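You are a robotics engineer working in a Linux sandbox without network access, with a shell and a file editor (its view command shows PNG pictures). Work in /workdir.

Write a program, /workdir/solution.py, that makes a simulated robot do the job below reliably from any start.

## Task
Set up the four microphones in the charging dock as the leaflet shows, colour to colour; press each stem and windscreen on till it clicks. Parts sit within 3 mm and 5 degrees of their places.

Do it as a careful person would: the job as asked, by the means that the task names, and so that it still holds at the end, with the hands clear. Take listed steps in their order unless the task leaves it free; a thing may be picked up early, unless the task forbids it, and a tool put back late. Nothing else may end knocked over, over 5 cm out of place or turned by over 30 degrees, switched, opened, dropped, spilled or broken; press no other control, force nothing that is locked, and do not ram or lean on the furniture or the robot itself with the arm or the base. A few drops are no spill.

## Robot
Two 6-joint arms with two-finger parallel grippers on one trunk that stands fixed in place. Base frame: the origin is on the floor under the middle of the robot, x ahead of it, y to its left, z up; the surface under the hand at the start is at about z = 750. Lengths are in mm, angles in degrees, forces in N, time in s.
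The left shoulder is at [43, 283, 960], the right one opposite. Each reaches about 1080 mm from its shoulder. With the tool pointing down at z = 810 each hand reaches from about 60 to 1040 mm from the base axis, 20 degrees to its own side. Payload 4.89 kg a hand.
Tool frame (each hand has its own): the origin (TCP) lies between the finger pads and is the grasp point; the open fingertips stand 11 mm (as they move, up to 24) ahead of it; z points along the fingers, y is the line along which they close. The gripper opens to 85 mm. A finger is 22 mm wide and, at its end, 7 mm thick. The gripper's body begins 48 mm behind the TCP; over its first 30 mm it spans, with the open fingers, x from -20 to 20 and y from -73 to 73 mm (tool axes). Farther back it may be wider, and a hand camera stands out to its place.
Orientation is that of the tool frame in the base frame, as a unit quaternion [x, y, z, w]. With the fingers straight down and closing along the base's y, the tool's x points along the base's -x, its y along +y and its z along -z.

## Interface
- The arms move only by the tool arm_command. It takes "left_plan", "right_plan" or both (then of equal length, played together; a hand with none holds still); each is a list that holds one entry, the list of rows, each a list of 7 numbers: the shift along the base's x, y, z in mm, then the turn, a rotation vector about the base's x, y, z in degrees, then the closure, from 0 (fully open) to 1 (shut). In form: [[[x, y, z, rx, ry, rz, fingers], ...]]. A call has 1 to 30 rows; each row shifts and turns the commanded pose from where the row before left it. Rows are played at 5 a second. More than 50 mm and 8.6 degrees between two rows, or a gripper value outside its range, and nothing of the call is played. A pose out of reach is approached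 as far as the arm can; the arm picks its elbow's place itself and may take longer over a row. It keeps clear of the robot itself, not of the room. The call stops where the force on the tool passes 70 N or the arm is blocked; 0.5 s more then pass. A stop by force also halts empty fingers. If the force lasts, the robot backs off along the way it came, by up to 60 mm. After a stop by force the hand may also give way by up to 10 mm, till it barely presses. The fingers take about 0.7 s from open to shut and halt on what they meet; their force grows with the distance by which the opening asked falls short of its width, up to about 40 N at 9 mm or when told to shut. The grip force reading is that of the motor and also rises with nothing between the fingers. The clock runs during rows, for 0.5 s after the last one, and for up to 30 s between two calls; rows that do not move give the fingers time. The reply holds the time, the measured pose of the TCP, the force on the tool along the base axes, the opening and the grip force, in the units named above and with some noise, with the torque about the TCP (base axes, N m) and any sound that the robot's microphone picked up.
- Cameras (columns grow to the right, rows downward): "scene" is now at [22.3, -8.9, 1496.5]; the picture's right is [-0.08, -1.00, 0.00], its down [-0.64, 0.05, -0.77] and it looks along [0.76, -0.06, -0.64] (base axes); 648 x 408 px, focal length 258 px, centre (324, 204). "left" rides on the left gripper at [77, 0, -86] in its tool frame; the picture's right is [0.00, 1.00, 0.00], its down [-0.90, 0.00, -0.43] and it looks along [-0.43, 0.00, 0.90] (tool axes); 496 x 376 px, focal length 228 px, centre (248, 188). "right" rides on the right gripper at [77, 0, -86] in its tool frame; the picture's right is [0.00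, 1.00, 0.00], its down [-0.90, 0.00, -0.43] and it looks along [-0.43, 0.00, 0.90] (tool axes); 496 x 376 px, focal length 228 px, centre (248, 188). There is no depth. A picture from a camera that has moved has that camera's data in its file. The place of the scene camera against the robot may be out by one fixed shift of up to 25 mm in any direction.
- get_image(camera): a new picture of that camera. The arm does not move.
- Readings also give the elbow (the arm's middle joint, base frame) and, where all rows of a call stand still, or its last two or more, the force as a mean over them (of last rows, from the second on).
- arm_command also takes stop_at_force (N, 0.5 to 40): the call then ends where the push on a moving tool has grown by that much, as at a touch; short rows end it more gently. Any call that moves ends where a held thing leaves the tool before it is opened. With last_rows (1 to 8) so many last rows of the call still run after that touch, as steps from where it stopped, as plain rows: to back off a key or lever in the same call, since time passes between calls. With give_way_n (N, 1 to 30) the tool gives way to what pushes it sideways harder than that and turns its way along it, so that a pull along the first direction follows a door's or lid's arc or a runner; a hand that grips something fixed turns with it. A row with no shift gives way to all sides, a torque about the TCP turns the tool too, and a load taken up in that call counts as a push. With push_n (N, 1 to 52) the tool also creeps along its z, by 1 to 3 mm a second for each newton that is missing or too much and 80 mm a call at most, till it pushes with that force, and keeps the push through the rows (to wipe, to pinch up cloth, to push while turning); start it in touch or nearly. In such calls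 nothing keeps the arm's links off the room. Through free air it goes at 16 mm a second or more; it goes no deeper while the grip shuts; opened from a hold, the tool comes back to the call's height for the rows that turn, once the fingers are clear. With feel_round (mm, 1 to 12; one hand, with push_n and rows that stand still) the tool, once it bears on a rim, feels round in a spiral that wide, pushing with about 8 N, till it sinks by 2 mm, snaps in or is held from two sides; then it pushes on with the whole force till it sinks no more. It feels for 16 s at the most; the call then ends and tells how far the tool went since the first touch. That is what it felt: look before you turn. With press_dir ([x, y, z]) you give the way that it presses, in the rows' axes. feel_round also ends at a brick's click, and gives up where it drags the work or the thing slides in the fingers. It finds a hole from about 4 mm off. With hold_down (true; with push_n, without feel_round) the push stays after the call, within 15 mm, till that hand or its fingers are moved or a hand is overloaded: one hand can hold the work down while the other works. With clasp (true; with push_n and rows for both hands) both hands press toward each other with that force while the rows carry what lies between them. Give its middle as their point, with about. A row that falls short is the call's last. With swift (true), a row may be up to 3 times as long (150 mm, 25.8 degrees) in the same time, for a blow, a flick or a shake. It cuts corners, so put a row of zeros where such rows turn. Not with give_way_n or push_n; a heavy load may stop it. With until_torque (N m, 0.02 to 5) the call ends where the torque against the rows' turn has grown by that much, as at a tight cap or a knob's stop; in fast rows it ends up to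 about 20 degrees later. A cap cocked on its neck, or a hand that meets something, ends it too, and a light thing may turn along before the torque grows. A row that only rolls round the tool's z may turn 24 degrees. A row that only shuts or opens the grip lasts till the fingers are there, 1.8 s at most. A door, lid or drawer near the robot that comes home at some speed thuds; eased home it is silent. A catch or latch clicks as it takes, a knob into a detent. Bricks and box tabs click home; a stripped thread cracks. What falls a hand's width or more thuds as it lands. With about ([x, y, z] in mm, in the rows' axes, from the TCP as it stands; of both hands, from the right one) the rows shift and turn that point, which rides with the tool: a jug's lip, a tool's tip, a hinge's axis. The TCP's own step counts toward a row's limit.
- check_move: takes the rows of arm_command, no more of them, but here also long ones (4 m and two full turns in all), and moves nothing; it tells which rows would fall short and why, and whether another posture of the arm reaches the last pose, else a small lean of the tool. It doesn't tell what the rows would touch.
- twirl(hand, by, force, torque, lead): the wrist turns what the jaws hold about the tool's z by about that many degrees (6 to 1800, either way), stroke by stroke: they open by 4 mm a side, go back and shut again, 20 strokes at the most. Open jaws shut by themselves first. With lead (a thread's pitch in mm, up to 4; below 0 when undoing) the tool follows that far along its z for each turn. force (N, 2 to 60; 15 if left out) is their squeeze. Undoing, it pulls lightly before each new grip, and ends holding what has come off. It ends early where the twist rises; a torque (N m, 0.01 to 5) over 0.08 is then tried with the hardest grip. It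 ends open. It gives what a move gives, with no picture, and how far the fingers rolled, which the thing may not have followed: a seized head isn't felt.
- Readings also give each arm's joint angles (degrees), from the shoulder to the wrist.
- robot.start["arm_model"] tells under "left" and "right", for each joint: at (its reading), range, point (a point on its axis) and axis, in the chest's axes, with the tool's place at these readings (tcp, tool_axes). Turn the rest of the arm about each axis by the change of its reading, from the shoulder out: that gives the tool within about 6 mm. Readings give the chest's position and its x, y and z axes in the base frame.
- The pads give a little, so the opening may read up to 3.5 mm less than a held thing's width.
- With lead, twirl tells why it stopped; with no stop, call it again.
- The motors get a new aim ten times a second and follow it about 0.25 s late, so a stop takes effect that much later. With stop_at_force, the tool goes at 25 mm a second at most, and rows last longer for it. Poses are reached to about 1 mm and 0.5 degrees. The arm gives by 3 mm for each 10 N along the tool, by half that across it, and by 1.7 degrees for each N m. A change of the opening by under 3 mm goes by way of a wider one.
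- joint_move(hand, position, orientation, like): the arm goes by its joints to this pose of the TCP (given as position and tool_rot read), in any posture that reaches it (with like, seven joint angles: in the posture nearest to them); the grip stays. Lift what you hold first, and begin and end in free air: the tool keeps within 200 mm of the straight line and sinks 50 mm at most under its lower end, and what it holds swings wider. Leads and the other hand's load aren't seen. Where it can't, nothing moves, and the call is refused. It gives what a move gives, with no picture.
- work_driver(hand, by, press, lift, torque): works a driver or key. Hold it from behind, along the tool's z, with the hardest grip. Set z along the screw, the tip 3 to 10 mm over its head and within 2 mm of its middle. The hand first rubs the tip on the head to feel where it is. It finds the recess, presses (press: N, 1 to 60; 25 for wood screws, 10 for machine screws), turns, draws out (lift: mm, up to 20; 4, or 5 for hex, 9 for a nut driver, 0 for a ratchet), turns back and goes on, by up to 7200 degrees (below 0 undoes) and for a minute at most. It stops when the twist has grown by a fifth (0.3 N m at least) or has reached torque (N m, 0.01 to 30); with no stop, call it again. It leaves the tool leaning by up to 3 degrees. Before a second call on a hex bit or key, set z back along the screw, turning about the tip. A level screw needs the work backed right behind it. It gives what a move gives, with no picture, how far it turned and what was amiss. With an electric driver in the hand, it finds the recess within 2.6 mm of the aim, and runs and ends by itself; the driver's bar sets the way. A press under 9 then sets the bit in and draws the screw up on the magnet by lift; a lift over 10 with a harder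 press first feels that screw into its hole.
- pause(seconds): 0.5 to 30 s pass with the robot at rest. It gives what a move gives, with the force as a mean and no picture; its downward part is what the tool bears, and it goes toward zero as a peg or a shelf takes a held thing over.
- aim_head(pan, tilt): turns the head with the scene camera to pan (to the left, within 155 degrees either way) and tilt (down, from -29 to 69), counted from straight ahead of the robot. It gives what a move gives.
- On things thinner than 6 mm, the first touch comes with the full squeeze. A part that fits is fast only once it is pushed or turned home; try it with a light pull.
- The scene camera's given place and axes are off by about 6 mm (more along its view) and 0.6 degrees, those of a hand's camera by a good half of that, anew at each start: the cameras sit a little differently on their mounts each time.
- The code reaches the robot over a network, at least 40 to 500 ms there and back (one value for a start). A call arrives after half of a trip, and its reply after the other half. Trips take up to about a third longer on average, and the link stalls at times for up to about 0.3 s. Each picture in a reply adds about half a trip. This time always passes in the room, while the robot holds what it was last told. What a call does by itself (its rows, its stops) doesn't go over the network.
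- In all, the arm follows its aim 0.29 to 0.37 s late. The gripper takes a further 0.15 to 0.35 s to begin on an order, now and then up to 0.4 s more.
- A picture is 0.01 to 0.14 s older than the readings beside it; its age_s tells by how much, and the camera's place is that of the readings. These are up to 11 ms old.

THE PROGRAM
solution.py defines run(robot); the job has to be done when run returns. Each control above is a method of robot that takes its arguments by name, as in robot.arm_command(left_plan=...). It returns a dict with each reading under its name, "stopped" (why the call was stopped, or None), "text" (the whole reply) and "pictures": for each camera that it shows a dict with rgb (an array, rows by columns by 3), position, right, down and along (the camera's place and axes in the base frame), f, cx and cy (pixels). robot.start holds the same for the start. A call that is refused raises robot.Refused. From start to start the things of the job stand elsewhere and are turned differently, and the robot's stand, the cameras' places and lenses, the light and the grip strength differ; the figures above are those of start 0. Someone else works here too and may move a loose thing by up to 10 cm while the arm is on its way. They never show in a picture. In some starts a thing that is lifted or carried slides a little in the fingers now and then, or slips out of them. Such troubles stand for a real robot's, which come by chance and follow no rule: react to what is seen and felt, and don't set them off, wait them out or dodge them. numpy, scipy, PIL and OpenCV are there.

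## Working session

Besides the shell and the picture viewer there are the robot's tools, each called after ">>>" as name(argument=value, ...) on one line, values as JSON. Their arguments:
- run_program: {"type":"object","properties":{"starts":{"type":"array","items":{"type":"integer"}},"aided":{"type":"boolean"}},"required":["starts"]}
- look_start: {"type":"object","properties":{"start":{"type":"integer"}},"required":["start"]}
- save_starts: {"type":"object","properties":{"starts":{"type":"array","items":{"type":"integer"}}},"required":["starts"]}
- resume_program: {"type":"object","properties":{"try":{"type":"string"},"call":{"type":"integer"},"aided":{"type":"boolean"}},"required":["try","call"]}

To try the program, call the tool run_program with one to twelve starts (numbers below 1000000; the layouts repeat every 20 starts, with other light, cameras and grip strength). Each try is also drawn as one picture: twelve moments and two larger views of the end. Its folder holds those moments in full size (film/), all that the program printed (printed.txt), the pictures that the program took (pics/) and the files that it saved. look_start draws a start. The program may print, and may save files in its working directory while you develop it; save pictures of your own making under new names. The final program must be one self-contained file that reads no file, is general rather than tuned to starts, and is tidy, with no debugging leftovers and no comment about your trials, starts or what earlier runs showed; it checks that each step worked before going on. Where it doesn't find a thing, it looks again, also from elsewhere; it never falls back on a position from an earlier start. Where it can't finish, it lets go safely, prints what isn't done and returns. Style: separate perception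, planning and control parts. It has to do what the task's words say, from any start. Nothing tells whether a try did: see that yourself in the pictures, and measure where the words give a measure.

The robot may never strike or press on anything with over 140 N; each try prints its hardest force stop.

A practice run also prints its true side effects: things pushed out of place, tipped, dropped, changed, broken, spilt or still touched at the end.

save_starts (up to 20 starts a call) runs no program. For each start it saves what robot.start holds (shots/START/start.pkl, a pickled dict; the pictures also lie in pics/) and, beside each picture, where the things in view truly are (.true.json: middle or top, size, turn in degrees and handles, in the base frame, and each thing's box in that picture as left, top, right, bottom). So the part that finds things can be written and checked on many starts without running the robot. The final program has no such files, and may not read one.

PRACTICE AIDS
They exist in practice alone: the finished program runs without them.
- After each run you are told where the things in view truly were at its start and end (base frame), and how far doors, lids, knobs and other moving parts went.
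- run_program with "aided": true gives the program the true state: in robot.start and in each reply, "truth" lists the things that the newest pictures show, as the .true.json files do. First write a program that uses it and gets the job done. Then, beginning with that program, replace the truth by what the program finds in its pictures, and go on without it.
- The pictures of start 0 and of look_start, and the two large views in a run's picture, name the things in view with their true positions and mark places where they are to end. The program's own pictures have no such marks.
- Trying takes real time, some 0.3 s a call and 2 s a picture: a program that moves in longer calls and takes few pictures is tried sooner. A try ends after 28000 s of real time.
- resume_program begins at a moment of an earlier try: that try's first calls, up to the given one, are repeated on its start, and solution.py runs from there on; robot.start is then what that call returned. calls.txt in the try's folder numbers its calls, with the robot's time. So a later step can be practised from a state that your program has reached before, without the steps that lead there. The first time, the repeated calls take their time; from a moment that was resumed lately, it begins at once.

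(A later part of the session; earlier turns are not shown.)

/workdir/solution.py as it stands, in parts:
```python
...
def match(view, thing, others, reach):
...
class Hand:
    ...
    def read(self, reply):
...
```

```bash
cd /workdir; cp solution.py dev/sol_011.py; cat > dev/story.py <<'E'
"""compact story of what went wrong in runs"""
import sys,re,itertools
for run in sys.argv[1:]:
    L=open(run+'/printed.txt').read().split('\n'); out=[]; n=0; after=False
    for l in L:
        m=re.match(r'\s+\[(\d+)\]',l)
        if m: n=int(m.group(1))
        if l and not l.startswith((' ','==','---','cpu')): out.append((n,l.replace('DROPPED for practice in row','DROP'))); after=True
        elif l.startswith('== install') and after: out.append((n,'  '+' '.join(l.split()[1:2]+l.split()[-9:]))); after=False
        elif l.startswith(('== relay','== set_down')): out.append((n,'  '+l[3:90]))
        elif l.startswith('   search') and not l.endswith('[]') and after:
            out.append((n,'  found '+re.sub(r"v\[.*?s: |\.0\b|'|,| yaw \S+",'',l[10:])[:150]))
        elif 'STOP' in l and 'touch' not in l and 'left the tool' not in l: out.append((n,l[:200]))
    print('#',run)
    for k,g in itertools.groupby(out,key=lambda x:x[1]):
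        g=list(g); print(g[0][0],re.sub(r'(?<=\S) +',' ',k),f'x{len(g)}' if len(g)>1 else '')
E
python3 dev/story.py runs/011_start13 runs/011_start14 runs/011_start15
```

```text
# runs/011_start13
51 yellow base: DROP 2 of 19 
60   found base yellow [[ 756. -289.6 769.6] y83 t0 truth [756 -290 787] tilt 0 err [ 0. 0.4 -0.4]] 
68   install yellow right h25 w50 lean 0 short 0.0 m8.4 
139 yellow battery: DROP 7 of 22 
148   found battery None [[607. 103. 755.9] y53 t90 truth [597 86 757] tilt 90 err [-0.7 0.2 -1.1]] 
156   install yellow left h34 w36 lean -45 short 0.0 m2.9 
209 green battery: DROP 20 of 27 
226   install green left h34 w36 lean -15 short 2.2 m6.8 
255 blue battery: DROP 6 of 17 
262   found battery None [[ 865.9 -148.1 748.7] y-0 t0 truth [837 -123 790] tilt 0 err [ 28.9 -25.1 -21.3]] 
280   found battery None [[876.3 136. 769.4] y-178 t0 truth [876 136 790] tilt 0 err [ 0.3 -0. -0.6]] 
280   install blue left h34 w36 lean -5 short 0.4 m6.0 
330 red battery: it is no longer where it was 
337   found battery None [[853.4 14.4 748.3] y-0 t0 truth [837 -49 790] tilt 0 err [ 16.4 63.4 -21.7]] 
355   found battery None [[913.5 186.6 755.3] y-2 t24 truth [837 -49 790] tilt 0 err [ 68.4 236.7 -16.4]] 
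355   install red left h34 w36 lean 5 short 0.0 m6.0 
358 red battery: it has shifted, and there is no room for the fingers 
397   found battery None [[917.7 190.2 756.4] y179 t31 truth [837 -49 790] tilt 0 err [ 70.5 239.8 -16.4]] 
397   install red left h34 w36 lean 5 short 0.0 m6.6 
400 red battery: it is no longer where it was 
407   found battery None [[853.4 14.1 748.2] y-180 t0 truth [837 -49 790] tilt 0 err [ 16.4 63.1 -21.8]] 
416 red battery: no grip on it was found x3
416   install yellow right h165 w11.2 lean -15 short 0.0 m7.6 
427 yellow stem: DROP 8 of 12 
436   found stem yellow [[ 807.5 -138.5 807.8] y125 t96 truth [816 -227 799] tilt 96 err [-0.6 0.8 -0.2]] 
444   install yellow right h165 w11.2 lean -20 short 0.0 m6.7 
488 blue stem: DROP 7 of 9 
498   found stem blue [[802. -44.1 802.3] y-50 t84 truth [821 -130 812] tilt 84 err [-0. -0.1 -0.9]] 
506   install blue right h165 w11.2 lean 25 short 0.0 m5.2 
520 blue stem: the blue base is no longer where it was 
520   set_down right [802. -44. 802.] 
535   found stem blue [[970.6 22.5 756.6] y-170 t90 truth [985 -65 758] tilt 90 err [ 1.3 0.4 -1.5]] 
535   found battery None [[ 941.9 -212.5 755.4] y163 t90 truth [923 -207 757] tilt 90 err [-0.2 0.3 -1.6]] 
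543 blue stem: no grip on it was found 
543   install red left h165 w11.2 lean 0 short 0.0 m9.0 
562 blue stem: no grip on it was found x3
562   install yellow right h19 w28 lean 0 short 0.0 m8.7 
592 green windscreen: DROP 6 of 15 
602   found windscreen green [[705.8 34.8 763.6] y70 t90 truth [687 42 764] tilt 90 err [-0.1 -0.4 -0.4]] 
612   install green right h19 w28 lean -65 short 0.0 m1.5 
657 red battery: no grip on it was found x6
657 blue stem: no grip on it was found x6
659 Not done: red battery, blue stem, blue windscreen 
# runs/011_start14
50 yellow base: DROP 13 of 18 
59   found base yellow [[ 806.4 -232.4 768.2] y1 t15 truth [806 -237 785] tilt 16 err [ 0.5 0.3 -0.3]] 
67   install yellow right h25 w50 lean 0 short 0.0 m8.8 
135 red base: DROP 11 of 20 
144   found base red [[ 819.3 -151.2 796.2] y32 t1 truth [819 -151 813] tilt 0 err [ 0.5 -0.2 0.2]] 
152   install red right h25 w50 lean 0 short 0.0 m8.8 
181 yellow battery: DROP 8 of 22 
190   found battery None [[578.2 27.7 769.1] y-151 t112 truth [593 38 757] tilt 90 err [ 0.7 -0.1 4.7]] 
198   install yellow right h34 w36 lean 0 short 0.0 m7.1 
266 red battery: no grip on it was found x6
266   install yellow right h165 w11.2 lean -15 short 0.0 m7.8 
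277 yellow stem: DROP 8 of 14 
286   found stem yellow [[ 697.4 -164.1 756.3] y-27 t82 truth [689 -251 769] tilt 82 err [ 0.8 -0.4 -0.4]] 
294   install yellow right h112 w7.4 lean -20 short 0.0 m5.3 
303 yellow stem: the fingers did not shut on it as they should 
312   found stem yellow [[ 698.6 -164. 756.3] y-157 t82 truth [690 -251 769] tilt 82 err [ 0.8 -0.2 -0.4]] 
320   install yellow right h112 w7.4 lean -20 short 0.0 m5.3 
331 yellow stem: the fingers did not shut on it as they should 
340   found stem yellow [[ 697.7 -164.5 756.6] y-76 t82 truth [690 -252 769] tilt 82 err [ 0.3 0.2 -0. ]] 
340   found battery None [[ 808.9 -164.7 756. ] y153 t90 truth [835 -172 790] tilt 0 err [-46.1 7.3 -34. ]] 
348   install green right h165 w11.2 lean 0 short 0.0 m9.0 
396 red stem: DROP 4 of 6 
413   found stem red [[816.2 -34.8 814.3] y99 t112 truth [875 -93 781] tilt 112 err [-0.6 0.7 -0.4]] 
413   install red right h112 w7.4 lean -65 short 0.0 m0.4 
444 yellow stem: the fingers did not shut on it as they should 
453   found stem yellow [[ 698.2 -164.8 756.4] y-149 t82 truth [691 -252 769] tilt 82 err [ 0.5 -0.2 -0.4]] 
461   install yellow right h112 w7.4 lean -20 short 0.0 m5.3 
471 yellow stem: the fingers did not shut on it as they should 
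480   found stem yellow [[ 699. -165.1 756.4] y-32 t82 truth [692 -253 769] tilt 82 err [ 0.5 0.5 -0.2]] 
488   install yellow right h112 w7.4 lean -20 short 0.0 m5.3 
498 yellow stem: the fingers did not shut on it as they should 
507   found stem yellow [[ 698.9 -165.4 756.4] y-63 t82 truth [691 -253 769] tilt 82 err [ 0.6 0.3 -0. ]] 
515   install green right h19 w28 lean 0 short 0.0 m8.7 
527 green windscreen: DROP 4 of 15 
537   found windscreen green [[742.2 38.2 779. ] y-53 t74 truth [751 20 784] tilt 73 err [-0.3 1. 0.6]] 
547   install green left h19 w28 lean -65 short 0.0 m1.9 
596 red windscreen: DROP 8 of 14 
603   found windscreen red [[884.1 87.3 783.8] y155 t90 truth [892 106 784] tilt 90 err [ 0.6 -0.6 -0.2]] 
612 red windscreen: no grip on it was found x5
620 red battery: no grip on it was found x6
620   install yellow right h112 w7.4 lean -20 short 0.0 m5.3 
629 yellow stem: the fingers did not shut on it as they should 
638   found stem yellow [[ 698.7 -165.9 756.1] y-112 t82 truth [691 -254 769] tilt 82 err [ 1. 0.7 -0.3]] 
646   install yellow right h112 w7.4 lean -20 short 0.0 m5.2 
656 yellow stem: the fingers did not shut on it as they should 
665   found stem yellow [[ 698.8 -166.4 756.5] y-68 t82 truth [692 -254 769] tilt 82 err [0.6 0.2 0.1]] 
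673   install yellow right h112 w7.4 lean -20 short 0.0 m5.3 
682 yellow stem: the fingers did not shut on it as they should 
691   found stem yellow [[ 699.5 -166.8 756.4] y-105 t82 truth [693 -254 769] tilt 82 err [ 0.8 -0.3 -0.1]] 
699   install yellow right h112 w7.4 lean -20 short 0.0 m5.3 
710 yellow stem: the fingers did not shut on it as they should 
719   found stem yellow [[ 700. -167. 756.4] y-117 t82 truth [695 -255 769] tilt 82 err [-0. 0.5 0.2]] 
727   install yellow right h112 w7.4 lean -20 short 0.0 m5.2 
736 yellow stem: the fingers did not shut on it as they should 
745   found stem yellow [[ 699.9 -167.5 756.6] y-76 t82 truth [695 -255 769] tilt 81 err [0.3 0. 0.2]] 
753   install yellow right h112 w7.4 lean -20 short 0.0 m5.3 
761 yellow stem: the fingers did not shut on it as they should 
770   found stem yellow [[ 700.5 -168. 756.7] y-73 t82 truth [696 -256 769] tilt 81 err [-0.1 0.5 0.4]] 
778 red windscreen: no grip on it was found x6
780 Not done: red battery, yellow stem, red windscreen, yellow windscreen 
# runs/011_start15
50 yellow base: DROP 14 of 18 
67   install green right h25 w50 lean 0 short 0.0 m8.6 
99 blue base: DROP 3 of 18 
108   found base blue [[ 675.1 -199.5 750.2] y74 t0 truth [674 -199 767] tilt 0 err [ 1.1 -0.6 0.2]] 
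116   install blue left h25 w50 lean 0 short 0.0 m8.7 
120 blue base: it is no longer where it was 
129   found base blue [[ 681.1 -141.6 749.8] y73 t0 truth [681 -142 767] tilt 0 err [ 0.1 0.4 -0.2]] 
137   install blue left h25 w50 lean 0 short 0.0 m8.7 
204 green battery: DROP 15 of 25 
221   install green left h34 w36 lean -15 short 2.2 m6.8 
267 red battery: no grip on it was found x6
267   install yellow right h165 w11.2 lean -20 short 0.0 m7.3 
298 green stem: DROP 7 of 11 
307   found stem green [[706.3 -51.9 757.9] y-25 t90 truth [666 -130 758] tilt 90 err [ 0.1 -0.8 -0.3]] 
315   install green left h165 w11.2 lean -55 short 0.0 m2.2 
327 green stem: it slipped out of the fingers 
336   found stem green [[701.1 -43.7 757.9] y156 t90 truth [666 -130 758] tilt 90 err [-0.6 5.3 -0.2]] 
344   install green right h165 w11.2 lean -55 short 0.0 m2.2 
417 yellow windscreen: DROP 9 of 16 
426   found windscreen yellow [[704.6 -60.3 750.2] y-23 t0 truth [705 -60 770] tilt 0 err [-0.4 -0.3 0.2]] 
434   install yellow right h19 w28 lean 0 short 0.0 m9.0 
460 green windscreen: DROP 8 of 15 
469   found windscreen green [[632.5 47. 764. ] y-97 t90 truth [654 46 764] tilt 89 err [-1.6 -1.3 0. ]] 
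477   install green left h19 w28 lean -65 short 0.0 m2.3 
508 blue windscreen: DROP 5 of 14 
517   found windscreen blue [[827.2 108.8 786.9] y-21 t2 truth [827 108 806] tilt 0 err [0.7 0.5 0.9]] 
526   install blue left h19 w28 lean -5 short 0.0 m8.1 
557 red windscreen: DROP 12 of 14 
575   found windscreen red [[834.4 66.8 804.5] y-7 t159 truth [831 73 785] tilt 161 err [-0.7 -0.2 0.8]] 
575   found battery None [[670.8 -65.3 790.4] y-8 t180 truth [671 -64 770] tilt 180 err [-0.2 -1.3 0.4]] 
575 red windscreen: no grip on it was found x5
583 red battery: no grip on it was found x6
583 red windscreen: no grip on it was found x6
585 Not done: red battery, red windscreen 
```

```bash
cd /workdir && ls && wc -l src/* && cat build.sh && cat src/0_head.py src/1_perception.py
```

```text
__pycache__
build.sh
dev
pics
runs
shots
solution.py
src
start0
  130 src/0_head.py
  406 src/1_perception.py
  318 src/2_search.py
  511 src/3_planning.py
  100 src/4_control.py
  315 src/5_job.py
 1780 total
#!/bin/bash
cd /workdir; cat src/[0-9]_*.py > dev/lib.py
if [ "$1" = final ]; then cp dev/lib.py solution.py; else cat dev/lib.py dev/debug.py $1 > solution.py; fi
python3 -m py_compile solution.py
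"""Set up four table microphones in their charging dock.

The leaflet's order is kept: bases, battery packs, stems, windscreens.
Lengths are in mm, angles in degrees, forces in N.  A pose is a 4 x 4 matrix
in the robot's base frame unless it is said to be in another one.
"""
import itertools
from dataclasses import dataclass
from functools import cached_property

import cv2
import numpy as np
from scipy.ndimage import distance_transform_edt, gaussian_filter, gaussian_filter1d, map_coordinates
from scipy.spatial import ConvexHull
from scipy.spatial.transform import Rotation

HANDS = ("left", "right")
COLOURS = ("red", "blue", "green", "yellow")
KINDS = ("base", "battery", "stem", "windscreen")
UP = np.array([0.0, 0.0, 1.0])

# Sizes of the kit.
TABLE_Z = 750.0         # a first guess, measured anew on the dock
DOCK_HEIGHT = 22.0
BAY_PITCH = 73.0
BAY_DEPTH = 10.0
LABEL_X = -56.5         # the colour labels lie in front of the bays
BASE_HEIGHT = 34.0
SOCKET_X = -3.2
SLOT_X = 30.0
SLOT_DEPTH = 26.0
PLUG_LENGTH = 14.0
COLLAR_TOP = 151.0
STEM_LENGTH = 177.0
TRAY_HEIGHT = 20.0
TRAY_PLACES = (-117.0, -39.0, 39.0, 117.0)
LEAFLET_LEAN = 30.0
HEIGHTS = {"base": BASE_HEIGHT, "battery": 40.0, "stem": STEM_LENGTH, "windscreen": 40.0}
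ROUND = ("stem", "windscreen")


# ============================================================== geometry

def pose_of(position=(0, 0, 0), yaw=0.0, pitch=0.0, roll=0.0):
    pose = np.eye(4)
    pose[:3, :3] = Rotation.from_euler("ZYX", [yaw, pitch, roll], degrees=True).as_matrix()
    pose[:3, 3] = position
    return pose


def twist_of(shift, turn):
    """The pose that a shift and a rotation vector (radians) lead to."""
    pose = pose_of(shift)
    pose[:3, :3] = Rotation.from_rotvec(turn).as_matrix()
    return pose


def shifted(pose, shift):
    return pose_of(shift) @ pose


def raised(pose, height):
    return shifted(pose, height * UP)


def inverse(pose):
    return np.linalg.inv(pose)


def apply(pose, points):
    return np.asarray(points, float) @ pose[:3, :3].T + pose[:3, 3]


def apply_all(poses, points):
    """The same points under each of many poses."""
    return np.einsum("nij,pj->npi", poses[:, :3, :3], points) + poses[:, None, :3, 3]


def poses_of(positions, rotations):
    poses = np.tile(np.eye(4), (len(rotations), 1, 1))
    poses[:, :3, :3], poses[:, :3, 3] = rotations, positions
    return poses


def unit(vectors):
    return vectors / (np.linalg.norm(vectors, axis=-1, keepdims=True) + 1e-12)


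def yaw_of(pose):
    return np.degrees(np.arctan2(pose[1, 0], pose[0, 0]))


def tilt_of(pose):
    return np.degrees(np.arccos(np.clip(pose[2, 2], -1, 1)))


def distance(a, b):
    return np.linalg.norm(a[:3, 3] - b[:3, 3])


def angle_between(a, b):
    return np.degrees(Rotation.from_matrix(a[:3, :3].T @ b[:3, :3]).magnitude())


FINGERS_DOWN = np.diag([-1.0, 1.0, -1.0, 1.0])


def tool_pose(position, yaw=0.0, lean=0.0):
    """Fingers down; with a lean they point partly the way the camera looks."""
    return pose_of(position, yaw, -lean) @ FINGERS_DOWN


def fingertip(opening):
    """How far the fingertips stand ahead of the TCP at this opening."""
    return 24.0 - 13.0 * (np.clip(opening - 10.0, 0, None) / 75.0) ** 2.2


def box(xs, ys, zs):
    return np.array(list(itertools.product(xs, ys, zs)), float)


def disc(x, y, z, radius, corners=24):
    angle = np.arange(corners) * 2 * np.pi / corners
    return np.column_stack([x + radius * np.cos(angle), y + radius * np.sin(angle),
                            np.full(corners, float(z))])


def lathe(*profile):
    return np.vstack([disc(0, 0, z, radius) for radius, z in profile])


# ============================================================ perception
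#
# A thing is a set of convex pieces.  Its pose is found by moving it until the
# pieces' outlines lie on edges of the right kind in one or more pictures.

HUES = {"red": (0.82, -0.39, -0.42), "blue": (-0.62, -0.14, 0.76),
        "green": (-0.50, 0.81, -0.31), "yellow": (0.58, 0.21, -0.79)}


class Piece:
    """A convex solid, or a print on a face.

    cue: what sets it off from its surroundings: a colour, "dark", "light",
    "any", or None where it only hides things.  facing: the normal of a print.
    heights: the range of z in which its outline is to be trusted.  A curved
    piece is shaded at its outline, so that any edge there may be its own.
    """

    def __init__(self, corners, cue, facing=None, heights=(-np.inf, np.inf), curved=False):
        self.corners, self.cue, self.heights, self.curved = corners, cue, heights, curved
        self.facing = None if facing is None else np.array(facing, float)
        self.planes = None
        if facing is None:
            self.planes = np.unique(ConvexHull(corners).equations.round(4), axis=0)
        self.middle = (corners.min(0) + corners.max(0)) / 2
        self.radius = np.linalg.norm(corners - self.middle, axis=1).max()


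def dock_pieces(colours):
    """Origin: on the top, amid the bays; x points from the labels to the bays."""
    pieces = []
    for index, colour in enumerate(colours):
        y = bay_offset(index)
        pieces.append(Piece(box((LABEL_X - 7.5, LABEL_X + 7.5), (y - 25, y + 25), [0.6]), colour, UP))
        pieces.append(Piece(box((-45.2, 45.2), (y - 26.1, y + 26.1), [-0.3]), "dark", UP))
    return pieces


def bay_offset(index):
    return (1.5 - index) * BAY_PITCH


def base_pieces(colour):
    """Origin: under the middle; x points from the button to the battery slot."""
    top = BASE_HEIGHT
    button = np.vstack([disc(x, y, top + 0.6, 4.1, 16) for x in (-34.85, -21.15) for y in (-13.85, 13.85)])
    return [Piece(box((-43.6, 43.6), (-24.65, 24.65), (top - 3, top)), colour),
            Piece(box((-43.6, 43.6), (-24.65, 24.65), (0, top - 3)), None),
            Piece(button, "dark", UP),
            Piece(disc(-28, 0, top + 0.6, 3.7), "light", UP),
            Piece(disc(SOCKET_X, 0, top - 0.4, 5.8), "dark", UP),
            Piece(box((SLOT_X - 7.7, SLOT_X + 7.7), (-18.7, 18.7), [top - 0.4]), "dark", UP)]


def battery_pieces(_colour):
    """Origin: under the middle; the label looks toward -x."""
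    pieces = [Piece(box((-6.2, 6.2), (-17.55, 17.55), (0, 40)), "any"),
              Piece(box((-6.2, 6.2), (-17.55, 17.55), [40.05]), "any", UP)]
    for side in (-1, 1):
        pieces.append(Piece(box([6.25 * side], (-17.55, 17.55), (30, 40)), "dark", (side, 0, 0)))
    return pieces


def stem_pieces(colour):
    """Origin: the tip of the plug."""
    return [Piece(lathe((7.7, PLUG_LENGTH), (7.7, 42.9), (5.4, 47.7)), colour, curved=True),
            Piece(lathe((5.6, 139.7), (7.4, 143.5), (7.4, COLLAR_TOP + 0.4)), colour,
                  heights=(0, 147), curved=True),
            Piece(lathe((3.7, 47), (3.7, 140)), "any", heights=(52, 135), curved=True),
            Piece(lathe((5.6, COLLAR_TOP), (5.6, 173.1), (3.8, STEM_LENGTH)), "any",
                  heights=(156, np.inf), curved=True)]


def windscreen_pieces(colour):
    """Origin: the middle of the opening underneath."""
    return [Piece(lathe((10, 0), (13, 3), (13.8, 7), (13.95, 26), (13.2, 32), (10.6, 37), (6, 40.4)),
                  colour, curved=True)]


PIECES = {"base": base_pieces, "battery": battery_pieces,
          "stem": stem_pieces, "windscreen": windscreen_pieces}


def gripper_pieces(opening):
    """What the hand hides from its own camera, in the tool frame."""
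    half, tip = opening / 2, fingertip(opening)
    pieces = [Piece(box((-22, 22), (-45, 45), (-80, -46)), None)]
    for side in (-1, 1):
        finger = np.vstack([box((-12, 12), side * np.array([half - 1, half + 8.5]), [tip + 1.5]),
                            box((-12, 12), side * np.array([half - 1, half + 16]), [tip - 22, tip - 40])])
        linkage = np.vstack([box((-16, 16), side * np.array([half, half + 26]), [tip - 38]),
                             box((-21, 21), side * np.array([4, 76]), [-52, -80])])
        pieces += [Piece(finger, None), Piece(linkage, None)]
    return pieces


@dataclass(eq=False)
class Thing:
    kind: str
    colour: str
    pose: np.ndarray
    pieces: list = None
    done: bool = False

    def __post_init__(self):
        if self.pieces is None:
            self.pieces = PIECES[self.kind](self.colour)

    def __str__(self):
        return f"{self.colour} {self.kind}" if self.colour else self.kind

    def at(self, pose):
        return Thing(self.kind, self.colour, pose, self.pieces)

    @property
    def middle(self):
        return apply(self.pose, (0, 0, HEIGHTS[self.kind] / 2))


def stated_pose(picture):
    axes = np.column_stack([picture["right"], picture["down"], picture["along"]])
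    pose = pose_of(picture["position"])
    pose[:3, :3] = Rotation.from_matrix(axes).as_matrix()
    return pose


class Camera:
    """A hand camera's mount in the tool frame: as stated, and as calibrated."""

    def __init__(self, picture, tool):
        self.stated = inverse(tool) @ stated_pose(picture)
        self.mount = self.stated.copy()


class View:
    """One picture of a hand camera, freed of its colour cast."""

    def __init__(self, picture, camera, opening):
        self.camera = camera
        self.tool = stated_pose(picture) @ inverse(camera.stated)
        self.gripper = Thing("gripper", None, self.tool, gripper_pieces(opening))
        self.focal = picture["f"]
        self.centre = np.array([picture["cx"], picture["cy"]]) - 0.5
        rgb = np.asarray(picture["rgb"], np.float32)
        self.size = np.array(rgb.shape[1::-1])
        grey = rgb.mean(2)
        plain = (grey > 40) & (grey < 230) & (np.ptp(rgb, axis=2) < 0.35 * grey)
        if plain.sum() > 500:
            rgb = rgb / np.median(rgb[plain] / grey[plain, None], axis=0)
        self.rgb = rgb
        self.cues = {colour: rgb @ np.float32(hue) for colour, hue in HUES.items()}
        self.cues["light"] = rgb.mean(2)
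        self.cues["dark"] = -self.cues["light"]
        self.masks, self.fields = {}, {}

    @property
    def pose(self):
        return self.tool @ self.camera.mount

    def local(self, points):
        pose = self.pose
        return (points - pose[:3, 3]) @ pose[:3, :3]

    def project(self, points):
        local = self.local(points)
        return self.centre + self.focal * local[..., :2] / np.maximum(local[..., 2:], 1.0)

    def inside(self, pixels, border=4):
        return ((pixels >= border) & (pixels <= self.size - 1 - border)).all(-1)

    def on_level(self, pixels, z):
        """Where the rays through these pixels meet the level z."""
        pose = self.pose
        flat = (np.asarray(pixels, float) - self.centre) / self.focal
        rays = flat @ pose[:3, :2].T + pose[:3, 2]
        return pose[:3, 3] + rays * (z - pose[2, 3]) / np.minimum(rays[..., 2:], -1e-3)

    def sample(self, image, pixels):
        """An image's values at these pixels; beyond its border, those of the border."""
        spots = np.rint(pixels).astype(int).clip(0, self.size - 1)
        return image[spots[..., 1], spots[..., 0]]

    def mask(self, colour, faint=False):
        """Where the picture has this colour."""
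        if (colour, faint) not in self.masks:
            smooth = cv2.GaussianBlur(self.rgb, (0, 0), 0.7)
            grey = smooth.mean(2)
            chroma = np.linalg.norm(smooth - grey[..., None], axis=2)
            purity, strength = (0.82, 0.5) if faint else (0.88, 1.0)
            self.masks[colour, faint] = ((smooth @ np.float32(HUES[colour]) > purity * chroma)
                                         & (chroma > strength * (0.2 * grey + 3)))
        return self.masks[colour, faint]

    def cover(self, things, cue=None, margin=0):
        """Where the things' pieces lie in the picture: all of them, or those with one cue."""
        covered = np.zeros(self.size[::-1], np.uint8)
        for thing in things:
            for piece in thing.pieces:
                corners = apply(thing.pose, piece.corners)
                if cue in (None, piece.cue) and self.local(corners)[:, 2].min() > 15:
                    ring = cv2.convexHull(np.rint(self.project(corners)).astype(np.int32))
                    cv2.fillConvexPoly(covered, ring, 1)
        return cv2.dilate(covered, np.ones((2 * margin + 1,) * 2, np.uint8)) > 0

    @cached_property
    def open_to_view(self):
        """Where the picture shows the room: off its border and off the gripper."""
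        free = np.zeros(self.size[::-1], bool)
        free[2:-2, 2:-2] = True
        return free & ~self.cover([self.gripper])

    def field(self, cue, blur):
        """The edges' normals as complex numbers of up to unit length; for "any", their squares."""
        if (cue, blur) not in self.fields:
            layers = self.rgb if cue == "any" else self.cues[cue][..., None]
            down, right = np.gradient(gaussian_filter(layers, (blur, blur, 0)), axis=(0, 1))
            slopes = right + 1j * down
            power = (np.abs(slopes) ** 2).mean(2) + (4 / blur) ** 2
            normals = (slopes ** 2).mean(2) / power if cue == "any" else -slopes[..., 0] / np.sqrt(power)
            self.fields[cue, blur] = normals * self.open_to_view
        return self.fields[cue, blur]


def patches(mask, least=12):
    """The pixels of each connected patch of a mask."""
    count, labels, stats, _ = cv2.connectedComponentsWithStats(mask.astype(np.uint8), connectivity=4)
    return [np.argwhere(labels == index)[:, ::-1].astype(float)
            for index in range(1, count) if stats[index, cv2.CC_STAT_AREA] >= least]


def outline(view, piece, pose, spacing=1.5):
    """Points on a piece's outline, in its own frame, and their normals in the picture."""
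    nothing = np.zeros((0, 3)), np.zeros((0, 2))
    corners = apply(pose, piece.corners)
    if view.local(corners)[:, 2].min() < 15:
        return nothing
    if piece.facing is not None:
        if unit(view.pose[:3, 3] - corners.mean(0)) @ pose[:3, :3] @ piece.facing < 0.2:
            return nothing
    pixels = view.project(corners)
    ring = cv2.convexHull(pixels.astype(np.float32), returnPoints=False)[:, 0]
    sides = pixels[np.roll(ring, -1)] - pixels[ring]
    lengths = np.linalg.norm(sides, axis=1)
    ends = np.cumsum(lengths)
    marks = np.arange(spacing / 2, ends[-1], max(spacing, ends[-1] / 400))
    side = np.searchsorted(ends, marks)
    rest = ((ends[side] - marks) / lengths[side])[:, None]
    points = piece.corners[ring][side] * rest + piece.corners[np.roll(ring, -1)][side] * (1 - rest)
    normals = (sides[side] / lengths[side, None])[:, ::-1] * (1, -1)
    trusted = (points[:, 2] >= piece.heights[0]) & (points[:, 2] <= piece.heights[1])
    return points[trusted], normals[trusted]


def hidden(eye, points, things, skip=None):
    """Which of the points lie behind a solid piece of one of the things."""
    result = np.zeros(len(points), bool)
    rays = points - eye
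    lengths = np.linalg.norm(rays, axis=1)
    rays = rays / lengths[:, None]
    for thing in things:
        origin = (eye - thing.pose[:3, 3]) @ thing.pose[:3, :3]
        local = rays @ thing.pose[:3, :3]
        for piece in thing.pieces:
            if piece.planes is None or piece is skip:
                continue
            gap = piece.middle - origin
            near = np.flatnonzero(gap @ gap - (local @ gap) ** 2 < piece.radius ** 2)
            if len(near) == 0:
                continue
            slope = local[near] @ piece.planes[:, :3].T
            slope[np.abs(slope) < 1e-9] = 1e-9
            crossing = -(piece.planes[:, :3] @ origin + piece.planes[:, 3]) / slope
            enter = np.where(slope < 0, crossing, 0).max(1).clip(0)
            leave = np.where(slope > 0, crossing, np.inf).min(1)
            result[near] |= np.minimum(leave, lengths[near] - 1.5) > enter + 0.5
    return result


def nearest_edges(view, pixels, normals, cue, reach):
    """How far along each normal the best edge lies, and whether there is one."""
    steps = np.arange(-reach - 2, reach + 2.01, 0.5)
    spots = pixels[:, None] + steps[None, :, None] * normals[:, None]
    layers = view.rgb.transpose(2, 0, 1) if cue == "any" else [view.cues[cue]]
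    profiles = [map_coordinates(layer, [spots[..., 1], spots[..., 0]], order=1, mode="nearest")
                for layer in layers]
    drops = -2 * gaussian_filter1d(profiles, 1.2, axis=2, order=1)
    drop = np.sqrt((drops ** 2).mean(0)) if cue == "any" else drops[0]
    peak = np.zeros_like(drop, bool)
    peak[:, 3:-3] = (drop[:, 3:-3] >= drop[:, 2:-4]) & (drop[:, 3:-3] >= drop[:, 4:-2])
    merit = np.sqrt(np.clip(drop, 0, None)) * peak * np.exp(-0.5 * (steps / reach) ** 2)
    best = merit.argmax(1).clip(1, len(steps) - 2)
    rows = np.arange(len(best))
    before, here, after = (drop[rows, best + k] for k in (-1, 0, 1))
    fine = 0.5 * (before - after) / np.minimum(before - 2 * here + after, -1e-6)
    return steps[best] + 0.5 * fine.clip(-1, 1), peak[rows, best] & (here > 2.5)


@dataclass
class Match:
    """The visible outline of a thing in one view, and the edges found near it."""
    view: View
    points: np.ndarray      # in the thing's frame
    normals: np.ndarray
    edges: np.ndarray       # pixels
    found: np.ndarray
    coloured: np.ndarray

    def misses(self, pose):
        return ((self.view.project(apply(pose, self.points)) - self.edges) * self.normals).sum(1)


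def match(view, thing, others, reach):
    eye = view.pose[:3, 3]
    rows = [(np.zeros((0, 3)), np.zeros((0, 2)), np.zeros((0, 2)), np.zeros(0, bool), np.zeros(0, bool))]
    for piece in thing.pieces:
        if piece.cue is None:
            continue
        points, normals = outline(view, piece, thing.pose)
        placed = apply(thing.pose, points)
        pixels = view.project(placed)
        seen = view.inside(pixels) & ~hidden(eye, placed, [thing], skip=piece)
        if seen.any():
            points, normals, pixels = points[seen], normals[seen], pixels[seen]
            cue = "any" if piece.curved and reach < 3 else piece.cue
            offsets, found = nearest_edges(view, pixels, normals, cue, reach)
            edges = pixels + offsets[:, None] * normals
            if piece.cue in HUES:
                inset = 2.5 if piece.curved else 1.5
                found &= view.sample(view.mask(piece.cue, faint=True), edges - inset * normals)
            rows.append((points, normals, edges, found, np.full(len(points), piece.cue in HUES)))
    columns = [np.concatenate(column) for column in zip(*rows)]
    clear = ~hidden(eye, apply(thing.pose, columns[0]), [view.gripper, *others])
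    return Match(view, *(column[clear] for column in columns))


@dataclass
class Fit:
    pose: np.ndarray
    support: float          # the share of the visible outline that lies on an edge
    count: int              # how many points of the outline are visible

    def good(self, support=0.6):
        return self.support >= support and self.count >= 25


UPRIGHT = (30, 30, 0.3, 0.1, 0.1, 20)      # how far x, y, z and the turns about them may be off
WIDE, NARROW = (9, 6, 4, 2.5, 2, 2), (4, 2.5, 2, 2)
MOUNT_DOUBT = (4, 4, 6, 0.5, 0.5, 0.5)
EDGE_NOISE = 1.0


def stiffness(doubt):
    return 1 / np.concatenate([doubt[:3], np.radians(doubt[3:])]) ** 2


def fit(thing, views, others=(), doubt=UPRIGHT, reaches=NARROW, frame=None, calibrate=False):
    """Move a thing onto the edges in the views.

    doubt: how far its pose may be off along and about the axes of frame (by
    default the base axes at the thing).  With calibrate, the mount of the
    views' camera is corrected along with it.
    """
    frame = pose_of(thing.pose[:3, 3]) if frame is None else frame
    others = [other for other in others if other.pieces is not thing.pieces]
    camera, pose = views[0].camera, thing.pose
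    prior = stiffness(doubt)
    if calibrate:
        prior = np.concatenate([prior, stiffness(MOUNT_DOUBT)])
    moved = np.zeros(len(prior))
    for reach in reaches:
        matches = [match(view, thing.at(pose), others, reach) for view in views]
        for _ in range(3):
            hessian, gradient = np.diag(prior), prior * moved
            for pairs in matches:
                misses = pairs.misses(pose)
                weights = pairs.found / (1 + (misses / (0.25 * reach)) ** 2) / EDGE_NOISE ** 2
                slopes = miss_slopes(pairs, pose, frame)[:, :len(prior)]
                hessian = hessian + slopes.T @ (weights[:, None] * slopes)
                gradient = gradient + slopes.T @ (weights * misses)
            step = -np.linalg.solve(hessian, gradient)
            moved += step
            step_pose = twist_of(step[:3], step[3:6])
            pose = frame @ step_pose @ inverse(frame) @ pose
            frame = shifted(frame, frame[:3, :3] @ step[:3])
            if calibrate:
                camera.mount = camera.mount @ twist_of(step[6:9], step[9:])
    hits = np.concatenate([pairs.found & (np.abs(pairs.misses(pose)) < 0.9) for pairs in matches])
    coloured = np.concatenate([pairs.coloured for pairs in matches])
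    support = hits.mean() if len(hits) else 0.0
    if any(piece.cue in HUES for piece in thing.pieces):
        support = min(support, hits[coloured].mean() + 0.25) if coloured.sum() >= 12 else 0.0
    return Fit(pose, support, len(hits))


def miss_slopes(pairs, pose, frame):
    """How each miss changes as the thing moves in frame, and as the camera moves on its mount."""
    view = pairs.view
    points = apply(pose, pairs.points)
    local = view.local(points)
    depth = local[:, 2:]
    pull = view.focal / depth * np.column_stack(
        [pairs.normals, -(pairs.normals * local[:, :2] / depth).sum(1)])
    in_frame = pull @ view.pose[:3, :3].T @ frame[:3, :3]
    lever = apply(inverse(frame), points)
    return np.hstack([in_frame, np.cross(lever, in_frame), -pull, -np.cross(local, pull)])
```

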